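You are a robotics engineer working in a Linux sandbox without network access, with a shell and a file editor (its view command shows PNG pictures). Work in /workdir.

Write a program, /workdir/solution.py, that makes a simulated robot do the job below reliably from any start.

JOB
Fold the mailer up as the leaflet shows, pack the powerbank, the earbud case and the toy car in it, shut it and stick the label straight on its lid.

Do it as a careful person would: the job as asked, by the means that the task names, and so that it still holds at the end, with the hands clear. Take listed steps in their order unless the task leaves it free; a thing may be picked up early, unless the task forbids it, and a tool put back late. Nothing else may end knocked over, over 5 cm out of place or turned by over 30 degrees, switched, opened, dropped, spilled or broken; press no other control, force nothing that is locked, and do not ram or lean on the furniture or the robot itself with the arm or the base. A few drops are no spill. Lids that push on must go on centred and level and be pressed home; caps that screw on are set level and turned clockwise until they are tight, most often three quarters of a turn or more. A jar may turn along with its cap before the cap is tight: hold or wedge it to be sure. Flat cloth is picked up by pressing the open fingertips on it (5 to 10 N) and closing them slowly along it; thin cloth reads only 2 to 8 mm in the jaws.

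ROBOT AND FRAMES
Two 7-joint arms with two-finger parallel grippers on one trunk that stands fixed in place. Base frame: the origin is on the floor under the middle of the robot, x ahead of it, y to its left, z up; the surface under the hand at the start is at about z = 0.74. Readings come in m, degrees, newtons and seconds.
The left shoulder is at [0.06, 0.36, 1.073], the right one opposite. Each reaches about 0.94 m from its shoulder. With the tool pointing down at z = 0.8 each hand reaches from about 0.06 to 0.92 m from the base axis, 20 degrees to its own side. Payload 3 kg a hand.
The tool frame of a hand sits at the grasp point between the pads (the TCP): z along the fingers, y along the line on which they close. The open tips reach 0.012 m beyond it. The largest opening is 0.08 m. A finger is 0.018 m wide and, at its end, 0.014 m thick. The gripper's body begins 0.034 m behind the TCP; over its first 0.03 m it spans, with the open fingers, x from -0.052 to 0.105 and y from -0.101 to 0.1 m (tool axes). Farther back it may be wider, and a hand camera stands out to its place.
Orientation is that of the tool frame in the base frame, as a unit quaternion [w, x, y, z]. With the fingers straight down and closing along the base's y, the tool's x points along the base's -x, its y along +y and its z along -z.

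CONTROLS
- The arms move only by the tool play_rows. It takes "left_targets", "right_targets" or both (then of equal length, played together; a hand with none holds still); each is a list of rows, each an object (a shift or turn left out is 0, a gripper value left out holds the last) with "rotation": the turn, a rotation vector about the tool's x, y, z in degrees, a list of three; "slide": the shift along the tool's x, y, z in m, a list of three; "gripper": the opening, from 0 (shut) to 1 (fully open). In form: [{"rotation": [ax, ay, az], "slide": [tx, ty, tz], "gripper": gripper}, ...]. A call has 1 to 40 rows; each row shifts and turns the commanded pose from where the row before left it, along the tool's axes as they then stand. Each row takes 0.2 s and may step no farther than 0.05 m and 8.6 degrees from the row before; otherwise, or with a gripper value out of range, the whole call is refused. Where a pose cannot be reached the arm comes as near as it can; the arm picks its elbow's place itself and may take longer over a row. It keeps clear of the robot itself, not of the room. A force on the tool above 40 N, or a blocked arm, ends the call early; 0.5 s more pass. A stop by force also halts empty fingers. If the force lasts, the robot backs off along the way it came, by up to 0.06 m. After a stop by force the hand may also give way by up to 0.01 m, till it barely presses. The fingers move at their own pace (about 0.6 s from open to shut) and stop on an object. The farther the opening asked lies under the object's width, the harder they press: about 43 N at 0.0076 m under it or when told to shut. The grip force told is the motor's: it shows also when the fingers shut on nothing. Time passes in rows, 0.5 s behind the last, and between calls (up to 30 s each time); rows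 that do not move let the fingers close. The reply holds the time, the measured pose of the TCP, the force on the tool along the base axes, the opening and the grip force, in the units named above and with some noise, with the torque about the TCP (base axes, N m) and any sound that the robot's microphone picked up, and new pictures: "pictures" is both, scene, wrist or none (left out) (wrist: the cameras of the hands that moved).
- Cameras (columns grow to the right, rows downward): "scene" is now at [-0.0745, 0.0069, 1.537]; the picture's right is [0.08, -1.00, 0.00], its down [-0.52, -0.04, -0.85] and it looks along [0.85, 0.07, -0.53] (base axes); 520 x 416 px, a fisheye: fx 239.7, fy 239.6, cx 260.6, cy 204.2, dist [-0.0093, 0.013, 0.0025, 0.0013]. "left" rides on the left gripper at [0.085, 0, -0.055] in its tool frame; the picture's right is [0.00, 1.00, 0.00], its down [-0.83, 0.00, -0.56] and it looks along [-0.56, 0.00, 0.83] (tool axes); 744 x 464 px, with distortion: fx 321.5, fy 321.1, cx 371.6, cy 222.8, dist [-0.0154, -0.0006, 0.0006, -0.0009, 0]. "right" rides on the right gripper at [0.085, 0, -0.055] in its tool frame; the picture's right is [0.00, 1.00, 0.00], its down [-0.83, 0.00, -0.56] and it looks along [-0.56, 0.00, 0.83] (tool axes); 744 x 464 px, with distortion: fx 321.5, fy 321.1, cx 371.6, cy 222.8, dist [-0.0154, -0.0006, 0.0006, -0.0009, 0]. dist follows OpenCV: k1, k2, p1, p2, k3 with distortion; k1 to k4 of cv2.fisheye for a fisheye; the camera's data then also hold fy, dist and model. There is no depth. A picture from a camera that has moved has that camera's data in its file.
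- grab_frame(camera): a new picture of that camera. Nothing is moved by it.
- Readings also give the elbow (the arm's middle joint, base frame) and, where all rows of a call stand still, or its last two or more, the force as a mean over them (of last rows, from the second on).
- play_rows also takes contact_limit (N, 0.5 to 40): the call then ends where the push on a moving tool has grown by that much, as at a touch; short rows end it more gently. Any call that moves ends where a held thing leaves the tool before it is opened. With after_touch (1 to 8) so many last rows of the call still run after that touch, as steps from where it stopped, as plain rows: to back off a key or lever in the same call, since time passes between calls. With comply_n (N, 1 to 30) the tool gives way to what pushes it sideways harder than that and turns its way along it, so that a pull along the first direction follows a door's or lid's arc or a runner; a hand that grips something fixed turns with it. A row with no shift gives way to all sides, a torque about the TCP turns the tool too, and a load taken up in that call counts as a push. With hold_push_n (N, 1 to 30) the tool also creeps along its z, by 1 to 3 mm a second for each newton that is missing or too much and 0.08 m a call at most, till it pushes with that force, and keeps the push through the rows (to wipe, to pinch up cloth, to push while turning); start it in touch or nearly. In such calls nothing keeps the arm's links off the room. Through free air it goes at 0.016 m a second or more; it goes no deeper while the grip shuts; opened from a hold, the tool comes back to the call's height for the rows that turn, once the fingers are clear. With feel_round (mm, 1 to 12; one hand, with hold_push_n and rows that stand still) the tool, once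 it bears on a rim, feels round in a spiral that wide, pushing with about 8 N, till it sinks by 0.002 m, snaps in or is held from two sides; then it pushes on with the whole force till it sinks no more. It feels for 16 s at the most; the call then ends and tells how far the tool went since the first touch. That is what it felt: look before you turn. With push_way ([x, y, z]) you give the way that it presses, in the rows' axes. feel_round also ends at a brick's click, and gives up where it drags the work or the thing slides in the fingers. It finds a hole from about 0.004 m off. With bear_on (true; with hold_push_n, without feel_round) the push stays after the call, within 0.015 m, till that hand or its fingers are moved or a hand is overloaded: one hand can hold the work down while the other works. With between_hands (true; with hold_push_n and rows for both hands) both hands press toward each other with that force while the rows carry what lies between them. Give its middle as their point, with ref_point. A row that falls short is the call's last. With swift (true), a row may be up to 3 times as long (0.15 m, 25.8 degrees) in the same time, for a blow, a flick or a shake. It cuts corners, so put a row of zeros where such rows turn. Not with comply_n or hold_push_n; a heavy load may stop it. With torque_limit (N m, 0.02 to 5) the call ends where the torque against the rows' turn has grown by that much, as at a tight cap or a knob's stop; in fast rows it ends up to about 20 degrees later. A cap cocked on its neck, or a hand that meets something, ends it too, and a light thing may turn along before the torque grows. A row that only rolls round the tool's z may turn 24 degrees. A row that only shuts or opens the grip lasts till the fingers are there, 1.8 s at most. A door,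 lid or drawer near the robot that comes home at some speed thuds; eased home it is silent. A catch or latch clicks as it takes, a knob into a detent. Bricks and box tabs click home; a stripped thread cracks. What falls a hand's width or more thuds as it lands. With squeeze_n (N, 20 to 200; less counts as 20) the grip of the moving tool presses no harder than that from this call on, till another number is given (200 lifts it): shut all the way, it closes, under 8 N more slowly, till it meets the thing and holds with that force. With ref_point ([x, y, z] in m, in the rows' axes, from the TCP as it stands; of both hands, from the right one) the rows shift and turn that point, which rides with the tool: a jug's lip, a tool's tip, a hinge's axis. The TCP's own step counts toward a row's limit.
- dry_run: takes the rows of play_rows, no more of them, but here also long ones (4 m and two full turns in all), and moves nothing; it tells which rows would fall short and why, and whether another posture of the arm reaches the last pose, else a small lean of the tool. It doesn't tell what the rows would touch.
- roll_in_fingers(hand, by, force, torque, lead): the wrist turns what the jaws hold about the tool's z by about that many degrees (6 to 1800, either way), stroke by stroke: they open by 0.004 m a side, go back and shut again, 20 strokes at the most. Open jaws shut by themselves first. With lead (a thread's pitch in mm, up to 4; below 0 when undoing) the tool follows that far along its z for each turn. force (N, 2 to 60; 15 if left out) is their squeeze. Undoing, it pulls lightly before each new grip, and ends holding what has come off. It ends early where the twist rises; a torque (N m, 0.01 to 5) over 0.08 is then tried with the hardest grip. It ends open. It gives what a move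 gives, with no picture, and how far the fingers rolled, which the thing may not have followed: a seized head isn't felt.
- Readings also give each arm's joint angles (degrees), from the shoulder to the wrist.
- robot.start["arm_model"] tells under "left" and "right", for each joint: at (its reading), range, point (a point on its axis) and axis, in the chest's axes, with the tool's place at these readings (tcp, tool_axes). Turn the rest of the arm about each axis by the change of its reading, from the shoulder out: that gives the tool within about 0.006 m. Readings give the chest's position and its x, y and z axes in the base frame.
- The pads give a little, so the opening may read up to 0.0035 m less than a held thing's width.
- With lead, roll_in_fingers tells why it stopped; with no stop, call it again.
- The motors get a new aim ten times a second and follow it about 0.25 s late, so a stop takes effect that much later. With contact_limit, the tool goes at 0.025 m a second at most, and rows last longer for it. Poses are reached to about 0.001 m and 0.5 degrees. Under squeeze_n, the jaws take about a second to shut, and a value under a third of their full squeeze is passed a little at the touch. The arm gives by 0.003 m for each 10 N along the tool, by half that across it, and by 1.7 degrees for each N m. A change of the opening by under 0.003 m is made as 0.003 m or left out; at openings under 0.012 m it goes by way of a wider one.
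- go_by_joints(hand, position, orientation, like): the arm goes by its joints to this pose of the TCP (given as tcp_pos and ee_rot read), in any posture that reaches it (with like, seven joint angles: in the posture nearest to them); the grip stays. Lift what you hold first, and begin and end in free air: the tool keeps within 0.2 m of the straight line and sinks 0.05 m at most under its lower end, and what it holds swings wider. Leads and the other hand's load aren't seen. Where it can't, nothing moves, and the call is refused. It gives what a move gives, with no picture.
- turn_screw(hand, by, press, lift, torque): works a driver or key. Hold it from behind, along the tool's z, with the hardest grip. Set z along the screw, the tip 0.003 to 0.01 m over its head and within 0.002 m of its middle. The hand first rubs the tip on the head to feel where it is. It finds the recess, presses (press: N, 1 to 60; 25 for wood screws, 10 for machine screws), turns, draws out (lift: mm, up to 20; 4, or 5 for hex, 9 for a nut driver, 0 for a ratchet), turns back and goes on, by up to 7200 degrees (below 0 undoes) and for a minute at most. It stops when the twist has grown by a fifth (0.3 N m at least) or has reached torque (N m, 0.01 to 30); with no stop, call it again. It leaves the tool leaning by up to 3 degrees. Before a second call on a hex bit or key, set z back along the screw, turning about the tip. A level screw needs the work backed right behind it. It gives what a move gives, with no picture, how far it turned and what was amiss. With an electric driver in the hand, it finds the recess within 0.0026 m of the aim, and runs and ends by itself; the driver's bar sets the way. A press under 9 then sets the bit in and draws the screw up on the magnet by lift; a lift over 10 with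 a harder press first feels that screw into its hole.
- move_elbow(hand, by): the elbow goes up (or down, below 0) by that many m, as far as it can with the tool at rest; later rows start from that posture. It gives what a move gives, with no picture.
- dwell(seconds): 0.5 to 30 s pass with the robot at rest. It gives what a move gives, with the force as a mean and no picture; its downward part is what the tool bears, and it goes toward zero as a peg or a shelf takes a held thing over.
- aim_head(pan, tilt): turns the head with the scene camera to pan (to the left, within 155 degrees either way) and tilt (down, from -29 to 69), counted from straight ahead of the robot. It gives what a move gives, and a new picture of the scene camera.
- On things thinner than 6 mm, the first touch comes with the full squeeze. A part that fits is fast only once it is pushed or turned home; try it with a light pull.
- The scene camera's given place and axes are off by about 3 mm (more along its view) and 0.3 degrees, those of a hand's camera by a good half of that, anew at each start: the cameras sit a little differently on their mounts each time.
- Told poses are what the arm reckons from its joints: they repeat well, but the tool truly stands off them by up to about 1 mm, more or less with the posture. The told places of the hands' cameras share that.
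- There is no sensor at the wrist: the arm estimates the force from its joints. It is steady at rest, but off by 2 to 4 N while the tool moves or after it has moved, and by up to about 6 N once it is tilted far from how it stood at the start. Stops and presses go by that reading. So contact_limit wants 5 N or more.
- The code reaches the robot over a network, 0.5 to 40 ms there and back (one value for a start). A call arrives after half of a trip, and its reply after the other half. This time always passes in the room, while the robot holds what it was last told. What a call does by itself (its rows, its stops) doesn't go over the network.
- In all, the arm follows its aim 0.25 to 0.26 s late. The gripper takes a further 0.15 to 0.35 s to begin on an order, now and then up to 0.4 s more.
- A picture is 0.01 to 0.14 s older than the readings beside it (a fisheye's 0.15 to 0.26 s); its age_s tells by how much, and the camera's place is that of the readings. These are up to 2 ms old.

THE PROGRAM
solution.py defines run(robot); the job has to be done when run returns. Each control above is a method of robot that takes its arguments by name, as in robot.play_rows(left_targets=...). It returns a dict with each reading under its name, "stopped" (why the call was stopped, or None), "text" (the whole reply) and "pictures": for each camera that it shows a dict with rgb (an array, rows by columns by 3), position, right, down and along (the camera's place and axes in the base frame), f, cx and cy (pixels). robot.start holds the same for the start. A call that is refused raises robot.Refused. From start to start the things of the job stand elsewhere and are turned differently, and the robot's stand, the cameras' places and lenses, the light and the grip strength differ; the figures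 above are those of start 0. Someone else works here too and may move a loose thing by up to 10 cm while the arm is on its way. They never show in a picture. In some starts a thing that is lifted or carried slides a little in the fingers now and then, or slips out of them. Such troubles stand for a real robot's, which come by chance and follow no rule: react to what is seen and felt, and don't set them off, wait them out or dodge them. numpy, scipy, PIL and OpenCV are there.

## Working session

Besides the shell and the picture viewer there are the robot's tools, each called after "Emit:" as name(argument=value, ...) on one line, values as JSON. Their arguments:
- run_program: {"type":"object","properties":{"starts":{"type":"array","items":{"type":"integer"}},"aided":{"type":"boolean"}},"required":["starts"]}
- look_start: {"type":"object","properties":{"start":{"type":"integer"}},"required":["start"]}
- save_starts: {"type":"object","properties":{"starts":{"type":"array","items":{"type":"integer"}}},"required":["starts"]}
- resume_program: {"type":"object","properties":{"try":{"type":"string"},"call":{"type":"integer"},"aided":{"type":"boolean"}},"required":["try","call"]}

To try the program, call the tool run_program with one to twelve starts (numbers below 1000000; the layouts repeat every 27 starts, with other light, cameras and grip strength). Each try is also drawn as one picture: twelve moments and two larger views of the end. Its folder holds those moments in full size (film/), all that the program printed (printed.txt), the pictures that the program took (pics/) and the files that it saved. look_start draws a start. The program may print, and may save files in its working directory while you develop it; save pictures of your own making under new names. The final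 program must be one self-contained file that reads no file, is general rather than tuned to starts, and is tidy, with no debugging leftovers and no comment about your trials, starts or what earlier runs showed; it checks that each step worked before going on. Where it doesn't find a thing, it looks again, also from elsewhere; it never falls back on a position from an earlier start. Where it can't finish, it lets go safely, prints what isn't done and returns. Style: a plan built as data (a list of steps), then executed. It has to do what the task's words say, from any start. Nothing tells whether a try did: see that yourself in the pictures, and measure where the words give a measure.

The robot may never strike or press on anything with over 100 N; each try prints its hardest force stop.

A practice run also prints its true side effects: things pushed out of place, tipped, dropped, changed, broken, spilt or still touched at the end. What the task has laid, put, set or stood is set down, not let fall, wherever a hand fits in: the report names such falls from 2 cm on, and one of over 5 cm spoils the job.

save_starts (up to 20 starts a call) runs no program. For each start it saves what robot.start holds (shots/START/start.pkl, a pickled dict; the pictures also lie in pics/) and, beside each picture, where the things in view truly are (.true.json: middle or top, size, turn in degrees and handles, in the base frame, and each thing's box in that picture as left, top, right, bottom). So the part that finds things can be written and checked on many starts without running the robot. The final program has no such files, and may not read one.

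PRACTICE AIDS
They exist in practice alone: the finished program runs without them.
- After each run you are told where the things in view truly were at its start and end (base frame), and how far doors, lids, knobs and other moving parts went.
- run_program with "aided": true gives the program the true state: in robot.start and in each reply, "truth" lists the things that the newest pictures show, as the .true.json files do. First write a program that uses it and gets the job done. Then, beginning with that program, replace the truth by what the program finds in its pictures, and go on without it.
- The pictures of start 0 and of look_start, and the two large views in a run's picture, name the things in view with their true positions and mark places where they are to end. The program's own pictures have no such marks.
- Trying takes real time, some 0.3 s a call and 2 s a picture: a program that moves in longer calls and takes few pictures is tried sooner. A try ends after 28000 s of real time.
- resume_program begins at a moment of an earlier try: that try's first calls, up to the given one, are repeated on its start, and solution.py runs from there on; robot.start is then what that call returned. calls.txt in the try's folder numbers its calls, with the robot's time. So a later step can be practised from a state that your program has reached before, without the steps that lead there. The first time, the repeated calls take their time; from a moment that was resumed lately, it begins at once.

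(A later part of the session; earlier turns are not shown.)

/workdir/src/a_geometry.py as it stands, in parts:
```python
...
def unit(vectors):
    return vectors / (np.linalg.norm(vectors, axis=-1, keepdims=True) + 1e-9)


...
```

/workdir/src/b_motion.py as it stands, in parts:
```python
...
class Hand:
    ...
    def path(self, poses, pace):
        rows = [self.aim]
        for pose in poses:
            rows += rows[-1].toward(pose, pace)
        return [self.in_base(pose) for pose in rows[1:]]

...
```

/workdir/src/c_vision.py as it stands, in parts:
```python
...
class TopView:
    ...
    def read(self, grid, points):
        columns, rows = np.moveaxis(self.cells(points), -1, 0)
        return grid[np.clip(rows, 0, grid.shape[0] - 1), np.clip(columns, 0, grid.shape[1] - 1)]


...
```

```bash
cd /workdir && cat src/c_vision.py src/d_mailer.py
```

```text
# -------------------------------------------------------------------------------------------- seeing

Block = namedtuple('Block', 'name colour size rounding')
POWERBANK = Block('powerbank', 'white', (36, 78, 21), 5)
EARBUD_CASE = Block('earbud case', 'pink', (44, 58, 23), 9)
TOY_CAR = Block('toy car', 'red', (27, 70, 19), 7)
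THINGS = (POWERBANK, EARBUD_CASE, TOY_CAR)
LABEL = Block('label', 'white', (62, 86, 0), 0)
FEEDER_TOP = 75
FINGER_IN_VIEW = np.array([(0.34, 0.27), (0.6, 0.27), (1.1, 0.8), (0.7, 0.8), (0.34, 0.52)])


def rectangle(u0, u1, v0, v1):
    return np.array([(u0, v0, 0), (u1, v0, 0), (u1, v1, 0), (u0, v1, 0)], float)


def along_outline(corners, spacing):
    """Points spread along a closed outline, and the direction of the outline at each."""
    points, ways = [], []
    for a, b in zip(corners, np.roll(corners, -1, 0)):
        length = np.linalg.norm(b - a)
        count = max(1, round(length / spacing))
        points += [a + (b - a) * (k + 0.5) / count for k in range(count)]
        ways += [(b - a) / length] * count
    return np.array(points), np.array(ways)


def tints(rgb):
    """How red, how blue and how bright each pixel is, on a log scale."""
    r, g, b = np.moveaxis(np.log(rgb + 8), -1, 0)
    return np.stack([r - g, b - g, np.log(rgb.mean(-1) + 8)], -1)


def wood_colour(rgb):
    tint = tints(rgb)
    woody = np.all((tint > (0.05, -0.7, 4.2)) & (tint < (0.36, -0.13, 5.6)), -1)
    return np.median(rgb[woody], 0) if woody.any() else np.array([172., 144, 104])


def colour_masks(rgb):
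    """Masks of the colours that matter, judged against the table's wood so that a colour cast drops out."""
    red, blue, bright = np.moveaxis(tints(rgb) - tints(wood_colour(rgb)), -1, 0)
    masks = {'wood': (abs(red) < 0.13) & (blue < 0.12) & (bright > -0.9),
             'teal': red < -0.6,
             'white': (blue > 0.12) & (abs(red + 0.17) < 0.2) & (bright > -0.5),
             'pink': (blue > 0.18) & (abs(red - 0.4) < 0.3),
             'red': binary_propagation((red > 0.9) & (bright > -1.2), mask=red > 0.4),
             'gloss': (blue > 0.12) & (red > -0.37) & (bright > -0.3),
             'dark': (bright < -0.75) & (abs(red + 0.3) < 0.3)}
    return {name: (mask & rgb.any(-1)).astype(np.uint8) for name, mask in masks.items()}


class Picture:
    """A picture with the place and lens of its camera."""

    def __init__(self, camera, data, mount):
        self.camera, self.data, self.mount, self.rgb = camera, data, mount, data['rgb'].astype(np.float32)
        axes = np.stack([data['right'], data['down'], data['along']], 1)
        self.told = Pose(1000 * np.array(data['position']), Rotation.from_matrix(axes).as_matrix())

    @property
    def pose(self):
        return self.told * self.mount

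    @cached_property
    def votes(self):
        """How much each pixel speaks for or against showing the mailer or what lies in it."""
        masks = colour_masks(cv2.GaussianBlur(self.rgb, (0, 0), 0.6))
        enclosed = cv2.morphologyEx(masks['teal'], cv2.MORPH_CLOSE, np.ones((61, 61), np.uint8)) > masks['wood']
        return np.where(masks['teal'], 1.0, enclosed - 1.0) * self.in_view

    @cached_property
    def tealness(self):
        """A mix of the colours that is near zero on wood, white and the card's cut edges."""
        return cv2.GaussianBlur(np.maximum(self.rgb / wood_colour(self.rgb) @ (-126, 170, -44), -5), (0, 0), 0.7)

    @cached_property
    def in_view(self):
        """Mask of the pixels that the open fingers do not hide."""
        mask = np.ones(self.rgb.shape[:2], np.uint8)
        for side in SIDE if self.camera != 'scene' else ():
            finger = FINGER_IN_VIEW * (side, 1) * self.data['f'] + (self.data['cx'], self.data['cy'])
            cv2.fillConvexPoly(mask, finger.astype(np.int32), 0)
        return mask

    def painted(self, outlines, coarse):
        mask = np.zeros(self.rgb[::coarse, ::coarse].shape[:2], np.uint8)
        pixels = np.round(16 / coarse * np.clip(self.project(np.vstack(outlines)), -4000, 4000)).astype(np.int32)
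        for corners in np.split(pixels, np.cumsum([len(outline) for outline in outlines[:-1]])):
            cv2.fillConvexPoly(mask, corners, 1, shift=4)
        return mask

    def project(self, points):
        x, y, z = np.moveaxis(self.pose.inner(points), -1, 0)
        k = self.data['dist']
        if self.data['model'] == 'fisheye':
            radius = np.hypot(x, y) + 1e-9
            angle = np.arctan2(radius, z)
            scale = angle * np.polyval([*k[3::-1], 1], angle ** 2) / radius
            x, y = x * scale, y * scale
        else:
            x, y = x / np.maximum(z, 1), y / np.maximum(z, 1)
            r2 = np.minimum(x * x + y * y, 4)
            scale = np.polyval([k[4], k[1], k[0], 1], r2) + 2 * np.clip(k[2] * y + k[3] * x, -0.02, 0.02)
            x, y = x * scale + k[3] * r2, y * scale + k[2] * r2
        return np.stack([self.data['f'] * x + self.data['cx'], self.data['fy'] * y + self.data['cy']], -1)


class Eyes:
    def __init__(self, robot):
        self.robot = robot
        self.mounts = {name: Pose((0, 0, 0)) for name in ('scene', 'left', 'right')}

    def face_table(self):
        self.robot.aim_head(pan=8, tilt=48)

    def picture(self, camera):
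        return Picture(camera, self.robot.grab_frame(camera=camera)['pictures'][camera], self.mounts[camera])


class TopView:
    """A picture redrawn as a map of a level plane `height` above the table: columns are x, rows are y."""

    def __init__(self, picture, middle=(620, 100), half=(480, 820), cell=4, height=0):
        self.picture, self.cell, self.height = picture, cell, height
        self.corner = np.array(middle[:2], float) - half
        cells = np.stack(np.meshgrid(*[np.arange(2 * h // cell + 1) for h in half]), -1)
        pixels = picture.project(np.insert(self.places(cells), 2, TABLE + height, -1)).astype(np.float32)
        self.rgb = cv2.remap(cv2.GaussianBlur(picture.rgb, (0, 0), 0.6), pixels, None, cv2.INTER_LINEAR)
        self.masks = colour_masks(self.rgb)

    def places(self, cells):
        return self.corner + cells * self.cell

    def cells(self, points):
        return np.round((np.asarray(points)[..., :2] - self.corner) / self.cell).astype(np.int32)

    def without_slivers(self, mask, width):
        size = 2 * round(width / self.cell / 2) + 1
        return cv2.morphologyEx(mask, cv2.MORPH_OPEN, cv2.getStructuringElement(cv2.MORPH_ELLIPSE, (size, size)))

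    def painted(self, outlines):
        mask = np.zeros(self.rgb.shape[:2], np.uint8)
        for outline in outlines:
            cv2.fillPoly(mask, [self.cells(outline)], 1)
        return mask

    def outlines(self, mask):
        return [self.places(c[:, 0]) for c in cv2.findContours(mask, cv2.RETR_EXTERNAL, cv2.CHAIN_APPROX_NONE)[0]]

    def patches(self, colour, width):
        """Outlines of the patches of a colour, with and without their gloss; parts under that width are cut off."""
        plain = self.masks[colour]
        glossy = binary_propagation(self.without_slivers(plain, width / 2), mask=plain | self.masks['gloss'])
        return [outline for mask in (plain, glossy.astype(np.uint8))
                for outline in self.outlines(self.without_slivers(self.painted(self.outlines(mask)), width))]

    def distances(self, mask):
        """For each cell the distance to the mask; below zero inside it."""
        return self.cell * (cv2.distanceTransform(1 - mask, cv2.DIST_L2, 5) - cv2.distanceTransform(mask, cv2.DIST_L2, 5))

    def read(self, grid, points):
        columns, rows = np.moveaxis(self.cells(points), -1, 0)
        return grid[np.clip(rows, 0, grid.shape[0] - 1), np.clip(columns, 0, grid.shape[1] - 1)]


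def fit_block(view, outline, block):
    """The frame (v along its length) in which the block best shows this outline, and the misfit in mm."""
    ways = np.array([(cosd(a), sind(a)) for a in range(0, 360, 10)])
    seen, middle = (outline @ ways.T).max(0), np.append(outline.mean(0), TABLE + view.height)
    corners = (np.array(block.size) / 2 - block.rounding) * (np.indices((2, 2, 2)).reshape(3, -1).T * 2 - 1)
    eye, fits = view.picture.pose.p, []
    for yaw in range(-180, 0):
        rays = Pose(middle, rot(Z, yaw)).outer(corners) - eye
        shadow = eye + rays * (middle[2] - eye[2]) / rays[:, 2:]
        excess = seen - (shadow[:, :2] @ ways.T).max(0) - block.rounding
        shift = 2 * excess @ ways / len(ways)
        excess -= ways @ shift
        fits.append((excess.std(), abs(excess.mean()), *(middle[:2] + shift), yaw))
    uneven, oversize, *place = min(fits)
    return on_table(*place), uneven + oversize / 2


def find_block(picture, block, floor=0, **window):
    """Where a block lies on a level `floor` above the table, or None if the picture doesn't show it."""
    view = TopView(picture, height=floor + block.size[2] / 2, **window)
    width, length = block.size[:2]
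    ring = along_outline(rectangle(-width / 2 - 22, width / 2 + 22, -length / 2 - 22, length / 2 + 22), 5)[0]
    ground, share = (view.masks['dark'], 0.2) if floor == FEEDER_TOP else (view.masks['wood'] | view.masks['teal'], 0.45)
    best, least = None, 5 + view.cell / 2
    for outline in view.patches(block.colour, width / 3):
        frame, misfit = fit_block(view, outline, block)
        if misfit < least and view.read(ground, frame.outer(ring)).mean() > share:
            best, least = frame, misfit
    return best


def sample(mask, pixels):
    return map_coordinates(mask, pixels.T[::-1], order=0)


def falling_edges(image, pixels, normals, reach):
    """How far along each normal the image falls most steeply, and how steeply."""
    offsets = np.arange(-reach - 1, reach + 1.1, 0.25)
    samples = pixels[:, None] + offsets[:, None] * normals[:, None]
    profiles = map_coordinates(image, [samples[..., 1], samples[..., 0]], order=1, mode='nearest')
    falls, offsets = profiles[:, :-8] - profiles[:, 8:], offsets[4:-4]
    best = (falls * (1 - 0.3 * abs(offsets) / reach)).argmax(1)
    steepest = falls[np.arange(len(best)), best]
    weights = np.maximum(falls - 0.6 * steepest[:, None], 0) * (abs(offsets - offsets[best, None]) < 2) + 1e-9
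    return weights @ offsets / weights.sum(1), np.where(abs(offsets[best]) < reach, steepest, 0)


def image_normals(picture, points, ways):
    """Pixels of points on edges, and unit normals of those edges in the picture."""
    pixels = picture.project(points)
    return pixels, unit(picture.project(points + ways) - pixels)[:, ::-1] * (1, -1)


def refine_label(picture, frame, reaches=(5, 3), hanging=False):
    """Fit the label's outline, from a frame in its middle, to its edges. Gives None if they are not there.

    The label may shift and turn in its own plane; one that hangs in the fingers may also droop.
    """
    def placed(fit):
        return frame * Pose((fit[0], fit[1], 0), rot(Z, fit[2])).turned(-27 * Y, X, fit[3] * hanging)

    def misses(fit):
        across = ((picture.project(placed(fit).outer(points)) - pixels) * normals).sum(1)
        return np.append((across - offsets) * (falls > 8), 0.05 * fit)

    points, ways = along_outline(rectangle(-31, 31, -43, 43), 3)
    white, fit = cv2.GaussianBlur(picture.rgb.min(2), (0, 0), 0.8), np.zeros(4)
    for reach in reaches:
        pixels, normals = image_normals(picture, placed(fit).outer(points), ways @ placed(fit).R.T)
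        normals = facing(normals, pixels - pixels.mean(0))
        offsets, falls = falling_edges(white, pixels, normals, reach)
        fit = least_squares(misses, fit, loss='cauchy', f_scale=reach / 4).x
    return placed(fit) if np.mean((abs(misses(fit)[:-4]) < 1.5) & (falls > 8)) > 0.45 else None


# -------------------------------------------------------------------------------- seeing the mailer

Panel = namedtuple('Panel', 'name parent pivot axis outline')
Rim = namedtuple('Rim', 'points ways outward creased')


def list_panels():
    """The panels of the flat blank. Each folds up about `axis` through `pivot`; the base may tip over its back edge."""
    def shape(corners, side=1, end=1):
        return np.array([(side * u, end * v, 0) for u, v in corners], float)

    ear = [(100, 62), (155, 62), (155, 103.5), (130, 116.5), (100, 119)]
    wing = [(92, 126), (106, 130), (119, 136), (130, 145), (139, 156), (144, 166), (146, 175), (146, 212), (92, 230)]
    flap = [(87, 236.5), (87, 273.5), (81, 287.5), (67, 293.5)]
    panels = [Panel('base', None, 59 * Y, -X, rectangle(-103, 103, -59, 59))]
    for end, name in END.items():
        panels += [Panel(f'{name} wall', 'base', 59 * end * Y, end * X, rectangle(-100, 100, 59 * end, 122 * end))]
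        panels += [Panel(f'{SIDE[side]} {name} ear', f'{name} wall', 100 * side * X, -side * Y, shape(ear, side, end))
                   for side in SIDE]
    panels += [Panel('lid', 'back wall', 122 * Y, X, rectangle(-92, 92, 122, 236.5)),
               Panel('tuck flap', 'lid', 236.5 * Y, X, np.vstack([shape(flap), shape(flap[::-1], LEFT)]))]
    for side, name in SIDE.items():
        out, axis = side * X, -side * Y
        panels += [
            Panel(f'{name} lid wing', 'lid', 92 * out, axis, shape(wing, side)),
            Panel(f'{name} outer wall', 'base', 103 * out, axis, rectangle(103 * side, 166 * side, -60.5, 60.5)),
            Panel(f'{name} wall top', f'{name} outer wall', 166 * out, axis, rectangle(166 * side, 173 * side, -56, 56)),
            Panel(f'{name} inner wall', f'{name} wall top', 173 * out, axis,
                  shape([(173, -56), (234, -53), (234, 53), (173, 56)], side))]
    return panels


def covers(panel, points):
    """Which of these points of the flat blank lie on the panel."""
    sides = np.cross(np.roll(panel.outline, -1, 0) - panel.outline, points[:, None] - panel.outline)[..., 2]
    return (sides > 0).all(1) | (sides < 0).all(1)


def rim_of(panel):
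    points, ways = along_outline(panel.outline, 7)
    outward = facing(np.cross(ways, Z), points - panel.outline.mean(0))
    return Rim(points, ways, outward, np.any([covers(other, points + 0.7 * outward) for other in PANELS], 0))


PANELS = list_panels()
RIMS = [rim_of(panel) for panel in PANELS]
CREASES = [panel.name for panel in PANELS]


def find_blank(picture):
    """Roughly where the flat blank lies, or None."""
    view, reach = TopView(picture, cell=8, half=(640, 800)), 40
    teal, fits = view.masks['teal'].astype(np.float32), []
    for yaw in range(-180, 180, 2):
        stamp = np.zeros((2 * reach + 1, 2 * reach + 1), np.float32)
        for panel in PANELS:
            corners = (panel.outline @ rot(Z, yaw).T)[:, :2] / view.cell + reach
            cv2.fillConvexPoly(stamp, np.round(16 * corners).astype(np.int32), 1, shift=4)
        _, match, _, corner = cv2.minMaxLoc(cv2.matchTemplate(teal, stamp, cv2.TM_CCOEFF_NORMED))
        fits.append((match, *view.places(np.array(corner) + reach), yaw))
    match, *place = max(fits)
    return on_table(*place) if match > 0.75 else None


def panel_poses(shape):
    """Where each panel is. A shape is an array of the mailer's x, y and yaw and the angles of all creases."""
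    poses = {None: on_table(*shape[:3]).moved(MID * Z)}
    for panel, angle in zip(PANELS, shape[3:]):
        poses[panel.name] = poses[panel.parent] * Pose((0, 0, 0)).turned(panel.pivot, panel.axis, angle)
    return [poses[name] for name in CREASES]


def movable(shape):
    """Which numbers of a shape a fit may change: flat creases stay flat."""
    return [index for index, value in enumerate(shape) if index < 3 or value]


def silhouette(picture, poses, coarse=1):
    return picture.painted([pose.outer(panel.outline) for panel, pose in zip(PANELS, poses)], coarse)


def match_silhouette(pictures, shapes, stiffness):
    """Starting from the best of these shapes, shift and bend the mailer until it covers what is teal."""
    def worth(shape):
        poses = panel_poses(shape)
        return sum((silhouette(picture, poses, 3) * vote).sum() for picture, vote in zip(pictures, votes))

    votes = [picture.votes[::3, ::3] for picture in pictures]
    shape = max(shapes, key=worth)
    best, units = worth(shape), np.diag([1, 1, 0.4] + [1] * len(CREASES))
    rounds = [(range(3), step) for step in (48, 16, 6, 16, 6)]
    for indices, step in rounds + [(movable(shape), step) for step in (5, 2, 5, 14, 40, 14, 5, 2)]:
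        for index, sign in product(indices, (1, -1)):
            while True:
                trial = shape + sign * step * units[index]
                trial[3:] = np.clip(trial[3:], 0, 175)
                value = worth(trial)
                if value <= best + stiffness[index] * (12 + step):
                    break
                shape, best = trial, value
    return shape


def expected_edges(picture, poses):
    """Points at which the picture should turn from teal to another colour: panel, place on it, pixel and normal."""
    eye, card, edges = picture.pose.p, silhouette(picture, poses), []
    for index, (pose, rim) in enumerate(zip(poses, RIMS)):
        sight = unit(pose.inner(eye) - rim.points)
        across = facing(unit(np.cross(rim.ways, sight)), rim.outward)
        places = rim.points + MID * np.where(rim.creased[:, None], across, np.sign(sight[:, 2:]) * Z)
        pixels, normals = image_normals(picture, pose.outer(places), rim.ways @ pose.R.T)
        normals = facing(normals, picture.project(pose.outer(places + across)) - pixels)
        cut_shows = ~rim.creased & ((sight * rim.outward).sum(1) > 0.38)
        keep = ((sample(card, pixels + 3 * normals) == 0) | cut_shows) & (abs(sight[:, 2]) > 0.1)
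        keep &= (sample(card, pixels - 3 * normals) > 0) & (sample(picture.in_view, pixels) > 0)
        edges.append([part[keep] for part in (np.full(len(keep), index), places, pixels, normals, pose.outer(places))])
    *edges, points = map(np.concatenate, zip(*edges))
    keep = np.ones(len(points), bool)
    for panel, pose in zip(PANELS, poses):
        start, rays = pose.inner(points), unit(eye - points) @ pose.R
        distance = -start[:, 2] / (rays[:, 2] + 1e-9)
        keep &= (distance < 1) | ~covers(panel, start + distance[:, None] * rays)
    return [part[keep] for part in edges]


def match_edges(pictures, shape, stiffness, calibrate=False):
    """Refine a shape on the edges in the pictures. Gives it with the share of edges that are where they should be.

    With `calibrate`, the seats of the cameras on the hands are fitted as well.
    """
    def unpack(fit):
        if calibrate:
            for picture in pictures:
                seat = fit[len(free):].reshape(2, 6)[int(picture.camera == 'right')]
                picture.mount = Pose(seat[:3], rot(seat[3:], 0.1))
        return shape + fit[:len(free)] @ np.eye(len(shape))[free]

    def misses(fit):
        poses = panel_poses(unpack(fit))
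        p, R = np.array([pose.p for pose in poses]), np.array([pose.R for pose in poses])
        return np.concatenate([
            ((picture.project(p[index] + np.einsum('nij,nj->ni', R[index], places)) - pixels) * normals).sum(1)
            for picture, index, places, pixels, normals in found])

    def cost(fit, scale):
        miss = misses(fit)
        return np.append(np.sign(miss) * scale * np.sqrt(np.log1p((miss / scale) ** 2)), weights * fit)

    free = movable(shape)
    weights = np.append(0.25 * stiffness[free] + 0.01, [1.5] * 12 * calibrate)
    fit = np.zeros(len(weights))
    for reach in (9, 5, 2.5, 2):
        poses, found, expected = panel_poses(unpack(fit)), [], 1
        for picture in pictures:
            index, places, pixels, normals = expected_edges(picture, poses)
            image = cv2.GaussianBlur(40.0 * (picture.votes > 0), (0, 0), 1) if reach > 3 else picture.tealness
            offsets, falls = falling_edges(image, pixels, normals, reach)
            found.append([picture] + [part[falls > 6] for part in (index, places, pixels + offsets[:, None] * normals, normals)])
            expected += len(index)
        fit = least_squares(cost, fit, args=(reach / 3,), max_nfev=12, x_scale='jac').x
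    return unpack(fit), (abs(misses(fit)) < 1.5).sum() / max(expected, 40)
```

```bash
cd /workdir && cat dev/ed.py && python3 - <<'E'
import sys; sys.path.insert(0,'dev')
s=open('src/c_vision.py').read()
s=s.replace("""        length = np.linalg.norm(b - a)
        count = max(1, round(length / spacing))
        points += [a + (b - a) * (k + 0.5) / count for k in range(count)]
        ways += [(b - a) / length] * count
""","""        count = max(1, round(np.linalg.norm(b - a) / spacing))
        points += [a + (b - a) * (k + 0.5) / count for k in range(count)]
        ways += [unit(b - a)] * count
""")
open('src/c_vision.py','w').write(s)
E
cat dev/harness.py; ./build vision=1 truth=0
```

```text
def sub(path,*pairs):
    p='/workdir/src/'+path if '/' not in path else path; s=open(p).read()
    for a,b in zip(pairs[::2],pairs[1::2]):
        assert s.count(a)>=1,('missing',a); s=s.replace(a,b)
    open(p,'w').write(s)
def cut(path,a,b,new=''):
    p='/workdir/src/'+path if '/' not in path else path; s=open(p).read(); i=s.index(a); j=s.index(b,i+1) if b else len(s)
    open(p,'w').write(s[:i]+new+s[j:])


# ============ dev harness
import pickle, base64, time, traceback, zlib
np.set_printoptions(precision=1, suppress=True, linewidth=200)
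def log(*a):
    with open('log.txt', 'a') as f: print(*a, file=f)
SKIP = ('stops so far', 'clock', 'left_', 'right_', 'left joints', 'right joints', 'chest', 'head pan')
class Spy:
    def __init__(s, r): s.r, s.Refused, s.start, s.n, s.peak, s.trace = r, r.Refused, r.start, CFG.get('call', 0), 0, []
    def __getattr__(s, name):
        def call(**k):
            s.n += 1
            try: out = getattr(s.r, name)(**k)
            except s.Refused as e: log('  ! refused', s.n, name, str(e)[:300]); raise
            if name != 'grab_frame':
                e = [l[:330] for l in out['text'].split('\n') if l.strip() and not l.startswith(SKIP)]
                if e and name != 'go_by_joints' and e != ['every row is in reach'] or out.get('stopped'): log('  !', s.n, name, e)
            if 'left_tcp_pos' in out:
                s.trace.append((s.n, STEP[0], {'call': (name, k), **{k: v for k, v in out.items() if k not in ('pictures', 'truth', 'text')}}))
                if CFG.get('film') and name == 'play_rows':
                    for c in CFG['film'].split(): s.r.grab_frame(camera=c); s.n += 1
            elif 'truth' in out and out['truth']: TRUTH.update({t['name']: t for t in out['truth']})
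            return out
        return call
STEP, TRUTH, DATA = [''], {}, []
ab = lambda n: ''.join(w[0] for w in n.split()).upper()
def show(box, angles):
    return '(%.1f %.1f %.1f) ' % (*box.p[:2], box.yaw) + ' '.join('%s=%.0f' % (ab(n), a) for n, a in angles.items() if abs(a) > 1.5)
def true_state(job, guess=None):
    box, angles = job.box, dict(guess or job.angles)
    if 'mailer' in TRUTH:
        t = TRUTH['mailer']
        box = on_table(*np.array(t['centre'][:2]) * 1000, t['yaw']) * Pose((0, -59 * (1 - cosd(t['tilt'])), 0))
        angles['base'] = t['tilt']
    angles.update({n[7:]: t['now'] for n, t in TRUTH.items() if n.startswith('mailer ') and 'now' in t})
    for end, e in ((FRONT, 'front'), (BACK, 'back')):
        for side, s in SIDE.items():
            t = TRUTH.get(f'mailer {s} {e} ear')
            if t and f'mailer {e} wall' not in TRUTH:
                up = box.R.T @ t['axis'] * -side * end
                a = np.degrees(np.arctan2(up[2], up[1] * end)) + end * angles.get('base', 0)
                angles[f'{e} wall'] = a; TRUTH[f'mailer {e} wall'] = {'now': a}
    return box, angles
_measure, _picture = Job.measure, Eyes.picture
SHOTS = []
def picture(s, camera):
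    p = _picture(s, camera); SHOTS.append((camera, s.robot.n, p.data)); return p
Eyes.picture = picture
SHARE, _match = [0], match_edges
def match_edges(*a):
    out = _match(*a); SHARE[0] = out[1]; return out
def measure(job, *a, **k):
    TRUTH.clear(); SHOTS[:] = SHOTS[len(SHOTS) - len(k.get('earlier', ())):]; before = (job.box.p, job.box.yaw, dict(job.angles)); t0 = time.process_time(); failed = None
    ok = True
    if CFG.get('vision'):
        ok = _measure(job, *a, **k)
        log('    seen', show(job.box, job.angles), 'q%.2f' % SHARE[0], *(['mounts', *[np.r_[m.p, Rotation.from_matrix(m.R).as_rotvec(degrees=True) * 10] for n, m in job.eyes.mounts.items() if n != 'scene']] if 'earlier' in k else []))
    else:
        for c in k.get('cameras', ('left', 'right')): job.eyes.picture(c)
    if TRUTH:
        if CFG.get('truth', True) and ('mailer' not in TRUTH or sum(n.startswith('mailer ') for n in TRUTH) < 16): job.eyes.picture('scene')
        box, angles = true_state(job, None if CFG.get('vision') and not failed else a[0])
        if CFG.get('vision'): log('      err', '%.1f %.1f %.1f' % (*(job.box.p - box.p)[:2], wrap(job.box.yaw - box.yaw)) if 'mailer' in TRUTH else '', *['%s%+.0f' % (ab(n), job.angles[n] - angles[n]) for n in CREASES if abs(job.angles[n] - angles[n]) > 2.5])
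        else: log('    true', show(box, angles), '' if 'mailer' in TRUTH else 'NO POSE')
        if CFG.get('truth', True): job.box, job.angles = box, {n: angles[n] for n in job.angles}
    DATA.append(dict(step=STEP[0], before=before, args=a, limits=dict(job.limits), mounts={n: P2(f) for n, f in job.eyes.mounts.items()}, truth=dict(TRUTH), hands={h: (job.arms.measured(h).p, job.arms.measured(h).R, job.arms.reply[h + '_width']) for h in SIDE.values()},
                     shots=[(c, n, {**d, 'rgb': cv2.imencode('.png', d['rgb'])[1]}) for c, n, d in SHOTS]))
    pickle.dump(DATA[-1], open('look%02d.pkl' % len(DATA), 'wb'))
    return ok
Job.measure = measure
P2 = lambda f: f and (f.p, f.R)
def state(job):
    return dict(box=P2(job.box), label=P2(job.label), angles=job.angles, limits=job.limits, clicks=job.arms.clicks, things={t.name: P2(f) for t, f in job.things.items()},
                mounts={n: P2(f) for n, f in job.eyes.mounts.items()},
                room=job.room and {k: P2(v) for k, v in vars(job.room).items() if isinstance(v, Pose)})
_init, _perform, _run = Job.__init__, perform, run
def init(job, robot):
    if 'left_tcp_pos' not in robot.start: robot.start = robot.dwell(seconds=0.5)
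    _init(job, robot)
    if CFG.get('state'):
        s = pickle.loads(base64.b64decode(CFG['state'])); P = lambda t: t and Pose(*t)
        job.box, job.label = P(s['box']), P(s['label']); job.angles.update(s['angles']); job.limits.update(s.get('limits', {})); job.arms.clicks = s.get('clicks', 0)
        job.things = {t: P(s['things'][t.name]) for t in THINGS if t.name in s['things']}
        job.eyes.mounts.update({n: P(f) for n, f in s.get('mounts', {}).items()})
        job.room = Room.__new__(Room); vars(job.room).update({k: P(v) for k, v in (s.get('room') or {}).items()})
    exec(CFG.get('setup', ''), globals(), {'job': job})
Job.__init__ = init
def perform(job, step):
    r = job.arms.robot; STEP[0] = step.name; k = len(r.trace)
    log('==', step.name, 'call', r.n, 't%.0f' % job.arms.reply['clock'])
    pickle.dump(state(job), open('state%04d.pkl' % r.n, 'wb'))
    try: return _perform(job, step)
    finally:
        pickle.dump(r.trace, open('trace.pkl', 'wb')); pickle.dump(state(job), open('state%04d.pkl' % r.n, 'wb'))
        if step.action is survey and job.room: log('    edge', job.room.edge, *[f.p[:2] for f in (job.room.at_edge, job.room.for_back_fold, job.room.for_work, job.box)], '%.0f' % job.box.yaw)
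_let_go = Job.let_go
def let_go(job):
    e = LAST[0]
    log('  TROUBLE call', job.arms.robot.n, str(e)[:110], [(f.name, f.lineno) for f in traceback.extract_tb(e.__traceback__)[1:4]],
        *['%s %s' % (h.name[0], h.measured.p) for h in job.hands(RIGHT, job.box or on_table(480, 0))]); _let_go(job)
Job.let_go = let_go
LAST = [None]
def _tinit(s, *a): Exception.__init__(s, *a); LAST[0] = s
Trouble.__init__ = _tinit
def run(robot):
    exec(CFG.get('plan', ''), globals())
    try: _run(Spy(robot))
    except Trouble: pass
    except Exception: log(traceback.format_exc())
    log('END')
def steps(a='', b=None):
    i = next(i for i, s in enumerate(PLAN) if s.name.startswith(a)); j = next(i for i, s in enumerate(PLAN) if s.name.startswith(b)) if b else 99
    return PLAN[i:j + 1]
def tab(job, side, note=''):
    TRUTH.clear(); s = SIDE[side]; r = job.arms.reply; names = [f'mailer {s} {n}' for n in ('outer wall', 'wall top', 'inner wall')]
    for c in (s, 'scene', SIDE[-side]):
        if not all(n in TRUTH for n in names): job.arms.robot.grab_frame(camera=c)
    a = [TRUTH.get(n, {}).get('now', np.nan) for n in names]; c = np.radians(np.cumsum(a))
    log('   ', note, a, 'tab %.2f %.2f' % (103 + np.dot([63, 7, 64], np.cos(c)), 1.4 + np.dot([63, 7, 64], np.sin(c))), job.hand(side).measured.p, np.array(r[s + '_ft_force']), 'w%.2f g%.0f' % (job.hand(side).width, r[s + '_grip_force']), 'clicks', job.arms.clicks)
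```

Emit:
run_program(starts=[0,4,8,2,6,10,11,12,13,14,15,17], aided=true)

```text
start 0: the program ran to its end; ended at 853 s after 421 calls; force stops 1, the hardest at 40 N; side effects: none; picture: runs/068_start0/film.png
truly, at the start (base frame, m): mailer middle [0.527, 0.054, 0.741], turned -97.0 degrees; powerbank middle [0.527, 0.433, 0.75], turned -22.0 degrees; mailer inside top [0.531, 0.054, 0.743], turned -97.0 degrees; earbud case middle [0.737, 0.475, 0.751], turned -149.0 degrees; toy car middle [0.771, 0.349, 0.752], turned 1.0 degrees; label middle [0.581, -0.261, 0.815], turned -106.0 degrees; mailer right outer wall middle [0.511, -0.08, 0.741], turned to -0.0 degrees (shut 90.0, open 0.0); mailer right back ear middle [0.601, -0.081, 0.741], turned to 0.0 degrees (shut 90.0, open 0.0); mailer right wall top middle [0.507, -0.114, 0.741], turned to 0.0 degrees (shut 90.0, open 0.0); mailer back wall middle [0.617, 0.044, 0.741], turned to -0.0 degrees (shut 90.0, open 0.0); mailer right inner wall middle [0.503, -0.149, 0.741], turned to 0.0 degrees (shut 90.0, open 0.0); mailer right front ear middle [0.424, -0.061, 0.741], turned to -0.0 degrees (shut 90.0, open 0.0); mailer front wall middle [0.437, 0.065, 0.741], turned to 0.0 degrees (shut 90.0, open 0.0); mailer right lid wing middle [0.692, -0.081, 0.741], turned to 0.0 degrees (shut 90.0, open 0.0); mailer lid middle [0.705, 0.033, 0.741], turned to -0.0 degrees (shut 90.0, open 0.0); label feeder middle [0.619, -0.271, 0.777], turned -106.0 degrees
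truly, at the end (base frame, m): label middle [0.525, 0.124, 0.804], turned -90.0 degrees; mailer left wall top middle [0.523, 0.225, 0.805], turned to 80.9 degrees (shut 90.0, open 0.0); mailer right wall top middle [0.526, 0.025, 0.805], turned to 80.1 degrees (shut 90.0, open 0.0); mailer left outer wall middle [0.523, 0.228, 0.773], turned to 89.6 degrees (shut 90.0, open 0.0); mailer left lid wing middle [0.524, 0.217, 0.779], turned to 89.1 degrees (shut 90.0, open 0.0); mailer right outer wall middle [0.526, 0.021, 0.773], turned to 89.6 degrees (shut 90.0, open 0.0); mailer left inner wall middle [0.523, 0.221, 0.775], turned to 98.4 degrees (shut 90.0, open 0.0); mailer right inner wall middle [0.526, 0.028, 0.775], turned to 99.2 degrees (shut 90.0, open 0.0); mailer lid middle [0.525, 0.125, 0.802], turned to 91.5 degrees (shut 90.0, open 0.0); label feeder middle [0.62, -0.271, 0.777], turned -106.0 degrees; mailer front wall middle [0.465, 0.124, 0.773], turned to 89.4 degrees (shut 90.0, open 0.0); mailer tuck flap middle [0.468, 0.124, 0.772], turned to 88.1 degrees (shut 90.0, open 0.0); mailer back wall middle [0.583, 0.125, 0.773], turned to 90.8 degrees (shut 90.0, open 0.0)
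truly, parts that move: mailer right outer wall turns from 90 (shut) to 0 (open) degrees: -0 at the start, -0 to 90.5 on the way, 89.6 at the end; mailer right back ear turns from 90 (shut) to 0 (open) degrees: 0 at the start, -3.9 to 172 on the way, 89.5 at the end; mailer right wall top turns from 90 (shut) to 0 (open) degrees: 0 at the start, -0.2 to 92.3 on the way, 80.1 at the end; mailer back wall turns from 90 (shut) to 0 (open) degrees: -0 at the start, -0.1 to 91.2 on the way, 90.8 at the end; mailer right inner wall turns from 90 (shut) to 0 (open) degrees: 0 at the start, 0 to 111.6 on the way, 99.2 at the end; mailer right front ear turns from 90 (shut) to 0 (open) degrees: -0 at the start, -3 to 172 on the way, 89.5 at the end; mailer front wall turns from 90 (shut) to 0 (open) degrees: 0 at the start, -0.7 to 137.9 on the way, 89.4 at the end; mailer right lid wing turns from 90 (shut) to 0 (open) degrees: 0 at the start, 0 to 100.9 on the way, 89.1 at the end

start 4: the program ran to its end; ended at 870 s after 419 calls; force stops 0; side effects: none; picture: runs/068_start4/film.png
truly, at the start (base frame, m): mailer middle [0.497, -0.129, 0.741], turned -80.0 degrees; powerbank middle [0.629, 0.243, 0.75], turned 89.0 degrees; mailer inside top [0.501, -0.128, 0.743], turned -80.0 degrees; earbud case middle [0.396, 0.241, 0.751], turned -134.0 degrees; toy car middle [0.634, 0.126, 0.752], turned 126.0 degrees; label middle [0.669, -0.444, 0.815], turned -115.0 degrees; mailer left inner wall middle [0.463, 0.073, 0.741], turned to 0.0 degrees (shut 90.0, open 0.0); mailer left back ear middle [0.564, 0.011, 0.741], turned to 0.0 degrees (shut 90.0, open 0.0); mailer left wall top middle [0.469, 0.039, 0.741], turned to 0.0 degrees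 (shut 90.0, open 0.0); mailer left lid wing middle [0.655, 0.015, 0.741], turned to 0.0 degrees (shut 90.0, open 0.0); mailer left outer wall middle [0.474, 0.004, 0.741], turned to -0.0 degrees (shut 90.0, open 0.0); mailer right back ear middle [0.606, -0.238, 0.741], turned to 0.0 degrees (shut 90.0, open 0.0); mailer right inner wall middle [0.531, -0.33, 0.741], turned to 0.0 degrees (shut 90.0, open 0.0); mailer right wall top middle [0.525, -0.296, 0.741], turned to 0.0 degrees (shut 90.0, open 0.0); mailer right outer wall middle [0.519, -0.262, 0.741], turned to -0.0 degrees (shut 90.0, open 0.0); label feeder middle [0.705, -0.461, 0.777], turned -115.0 degrees
truly, at the end (base frame, m): label middle [0.531, 0.018, 0.804], turned -91.0 degrees; mailer left wall top middle [0.531, 0.119, 0.805], turned to 82.2 degrees (shut 90.0, open 0.0); mailer right wall top middle [0.529, -0.081, 0.805], turned to 78.6 degrees (shut 90.0, open 0.0); mailer left outer wall middle [0.531, 0.122, 0.773], turned to 89.6 degrees (shut 90.0, open 0.0); mailer right outer wall middle [0.529, -0.085, 0.773], turned to 89.7 degrees (shut 90.0, open 0.0); mailer left lid wing middle [0.532, 0.111, 0.779], turned to 89.0 degrees (shut 90.0, open 0.0); mailer left inner wall middle [0.531, 0.115, 0.774], turned to 97.1 degrees (shut 90.0, open 0.0); mailer right inner wall middle [0.529, -0.078, 0.775], turned to 100.6 degrees (shut 90.0, open 0.0); mailer lid middle [0.531, 0.019, 0.802], turned to 91.5 degrees (shut 90.0, open 0.0); mailer front wall middle [0.471, 0.019, 0.773], turned to 89.4 degrees (shut 90.0, open 0.0); mailer tuck flap middle [0.474, 0.019, 0.772], turned to 88.1 degrees (shut 90.0, open 0.0); mailer back wall middle [0.589, 0.018, 0.773], turned to 90.8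 degrees (shut 90.0, open 0.0); label feeder middle [0.705, -0.461, 0.777], turned -115.0 degrees; leaflet middle [0.896, 0.059, 0.873], turned -74.0 degrees
truly, parts that move: mailer left inner wall turns from 90 (shut) to 0 (open) degrees: 0 at the start, 0 to 105.7 on the way, 97.1 at the end; mailer left back ear turns from 90 (shut) to 0 (open) degrees: 0 at the start, -1.2 to 172 on the way, 89.5 at the end; mailer left wall top turns from 90 (shut) to 0 (open) degrees: 0 at the start, -0.1 to 98.2 on the way, 82.2 at the end; mailer left lid wing turns from 90 (shut) to 0 (open) degrees: 0 at the start, 0 to 106.2 on the way, 89 at the end; mailer left outer wall turns from 90 (shut) to 0 (open) degrees: -0 at the start, -0 to 90.4 on the way, 89.6 at the end; mailer right back ear turns from 90 (shut) to 0 (open) degrees: 0 at the start, -3.6 to 172 on the way, 89.5 at the end; mailer right inner wall turns from 90 (shut) to 0 (open) degrees: 0 at the start, 0 to 111.6 on the way, 100.6 at the end; mailer right wall top turns from 90 (shut) to 0 (open) degrees: 0 at the start, -0.2 to 81.6 on the way, 78.6 at the end

start 8: the program ran to its end; ended at 911 s after 445 calls; force stops 0; side effects: none; picture: runs/068_start8/film.png
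truly, at the start (base frame, m): mailer middle [0.499, -0.023, 0.741], turned 45.0 degrees; powerbank middle [0.471, 0.338, 0.75], turned -29.0 degrees; mailer inside top [0.496, -0.02, 0.743], turned 45.0 degrees; earbud case middle [0.431, 0.415, 0.751], turned -174.0 degrees; toy car middle [0.652, 0.292, 0.752], turned -107.0 degrees; label middle [0.56, -0.4, 0.815], turned -96.0 degrees; mailer right lid wing middle [0.455, 0.186, 0.741], turned to 0.0 degrees (shut 90.0, open 0.0); mailer tuck flap middle [0.314, 0.166, 0.741], turned to -0.0 degrees (shut 90.0, open 0.0); mailer front wall middle [0.563, -0.087, 0.741], turned to 0.0 degrees (shut 90.0, open 0.0); mailer right front ear middle [0.652, 0.002, 0.741], turned to -0.0 degrees (shut 90.0, open 0.0); mailer right back ear middle [0.527, 0.129, 0.741], turned to 0.0 degrees (shut 90.0, open 0.0); mailer lid middle [0.373, 0.105, 0.741], turned to -0.0 degrees (shut 90.0, open 0.0); mailer left front ear middle [0.472, -0.175, 0.741], turned to -0.0 degrees (shut 90.0, open 0.0); mailer back wall middle [0.436, 0.042, 0.741], turned to -0.0 degrees (shut 90.0, open 0.0); mailer right outer wall middle [0.595, 0.072, 0.741], turned to -0.0 degrees (shut 90.0, open 0.0); mailer right wall top middle [0.62, 0.096, 0.741], turned to 0.0 degrees (shut 90.0, open 0.0)
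truly, at the end (base frame, m): label middle [0.537, 0.014, 0.804], turned -90.0 degrees; mailer left wall top middle [0.535, 0.116, 0.805], turned to 81.9 degrees (shut 90.0, open 0.0); mailer right wall top middle [0.537, -0.084, 0.805], turned to 80.0 degrees (shut 90.0, open 0.0); mailer left outer wall middle [0.535, 0.12, 0.773], turned to 89.6 degrees (shut 90.0, open 0.0); mailer right outer wall middle [0.537, -0.087, 0.773], turned to 89.6 degrees (shut 90.0, open 0.0); mailer left lid wing middle [0.536, 0.109, 0.779], turned to 89.1 degrees (shut 90.0, open 0.0); mailer left inner wall middle [0.535, 0.113, 0.774], turned to 97.4 degrees (shut 90.0, open 0.0); mailer right inner wall middle [0.537, -0.08, 0.775], turned to 99.2 degrees (shut 90.0, open 0.0); mailer lid middle [0.537, 0.016, 0.802], turned to 91.5 degrees (shut 90.0, open 0.0); label feeder middle [0.6, -0.404, 0.777], turned -96.0 degrees; mailer front wall middle [0.477, 0.016, 0.773], turned to 89.4 degrees (shut 90.0, open 0.0); mailer tuck flap middle [0.48, 0.016, 0.772], turned to 88.1 degrees (shut 90.0, open 0.0); mailer back wall middle [0.594, 0.017, 0.773], turned to 90.8 degrees (shut 90.0, open 0.0)
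truly, parts that move: mailer right lid wing turns from 90 (shut) to 0 (open) degrees: 0 at the start, 0 to 103.7 on the way, 89.1 at the end; mailer tuck flap turns from 90 (shut) to 0 (open) degrees: -0 at the start, -0 to 111.3 on the way, 88.1 at the end; mailer front wall turns from 90 (shut) to 0 (open) degrees: 0 at the start, 0 to 138.9 on the way, 89.4 at the end; mailer right front ear turns from 90 (shut) to 0 (open) degrees: -0 at the start, -4 to 172 on the way, 89.5 at the end; mailer right back ear turns from 90 (shut) to 0 (open) degrees: 0 at the start, -3.8 to 170.9 on the way, 89.5 at the end; mailer lid turns from 90 (shut) to 0 (open) degrees: -0 at the start, -0.9 to 91.5 on the way, 91.5 at the end; mailer left front ear turns from 90 (shut) to 0 (open) degrees: -0 at the start, -4.1 to 172 on the way, 89.5 at the end; mailer back wall turns from 90 (shut) to 0 (open) degrees: -0 at the start, -0 to 91.2 on the way, 90.8 at the end

start 2: the program ran to its end; ended at 825 s after 394 calls; force stops 0; side effects: none; picture: runs/068_start2/film.png
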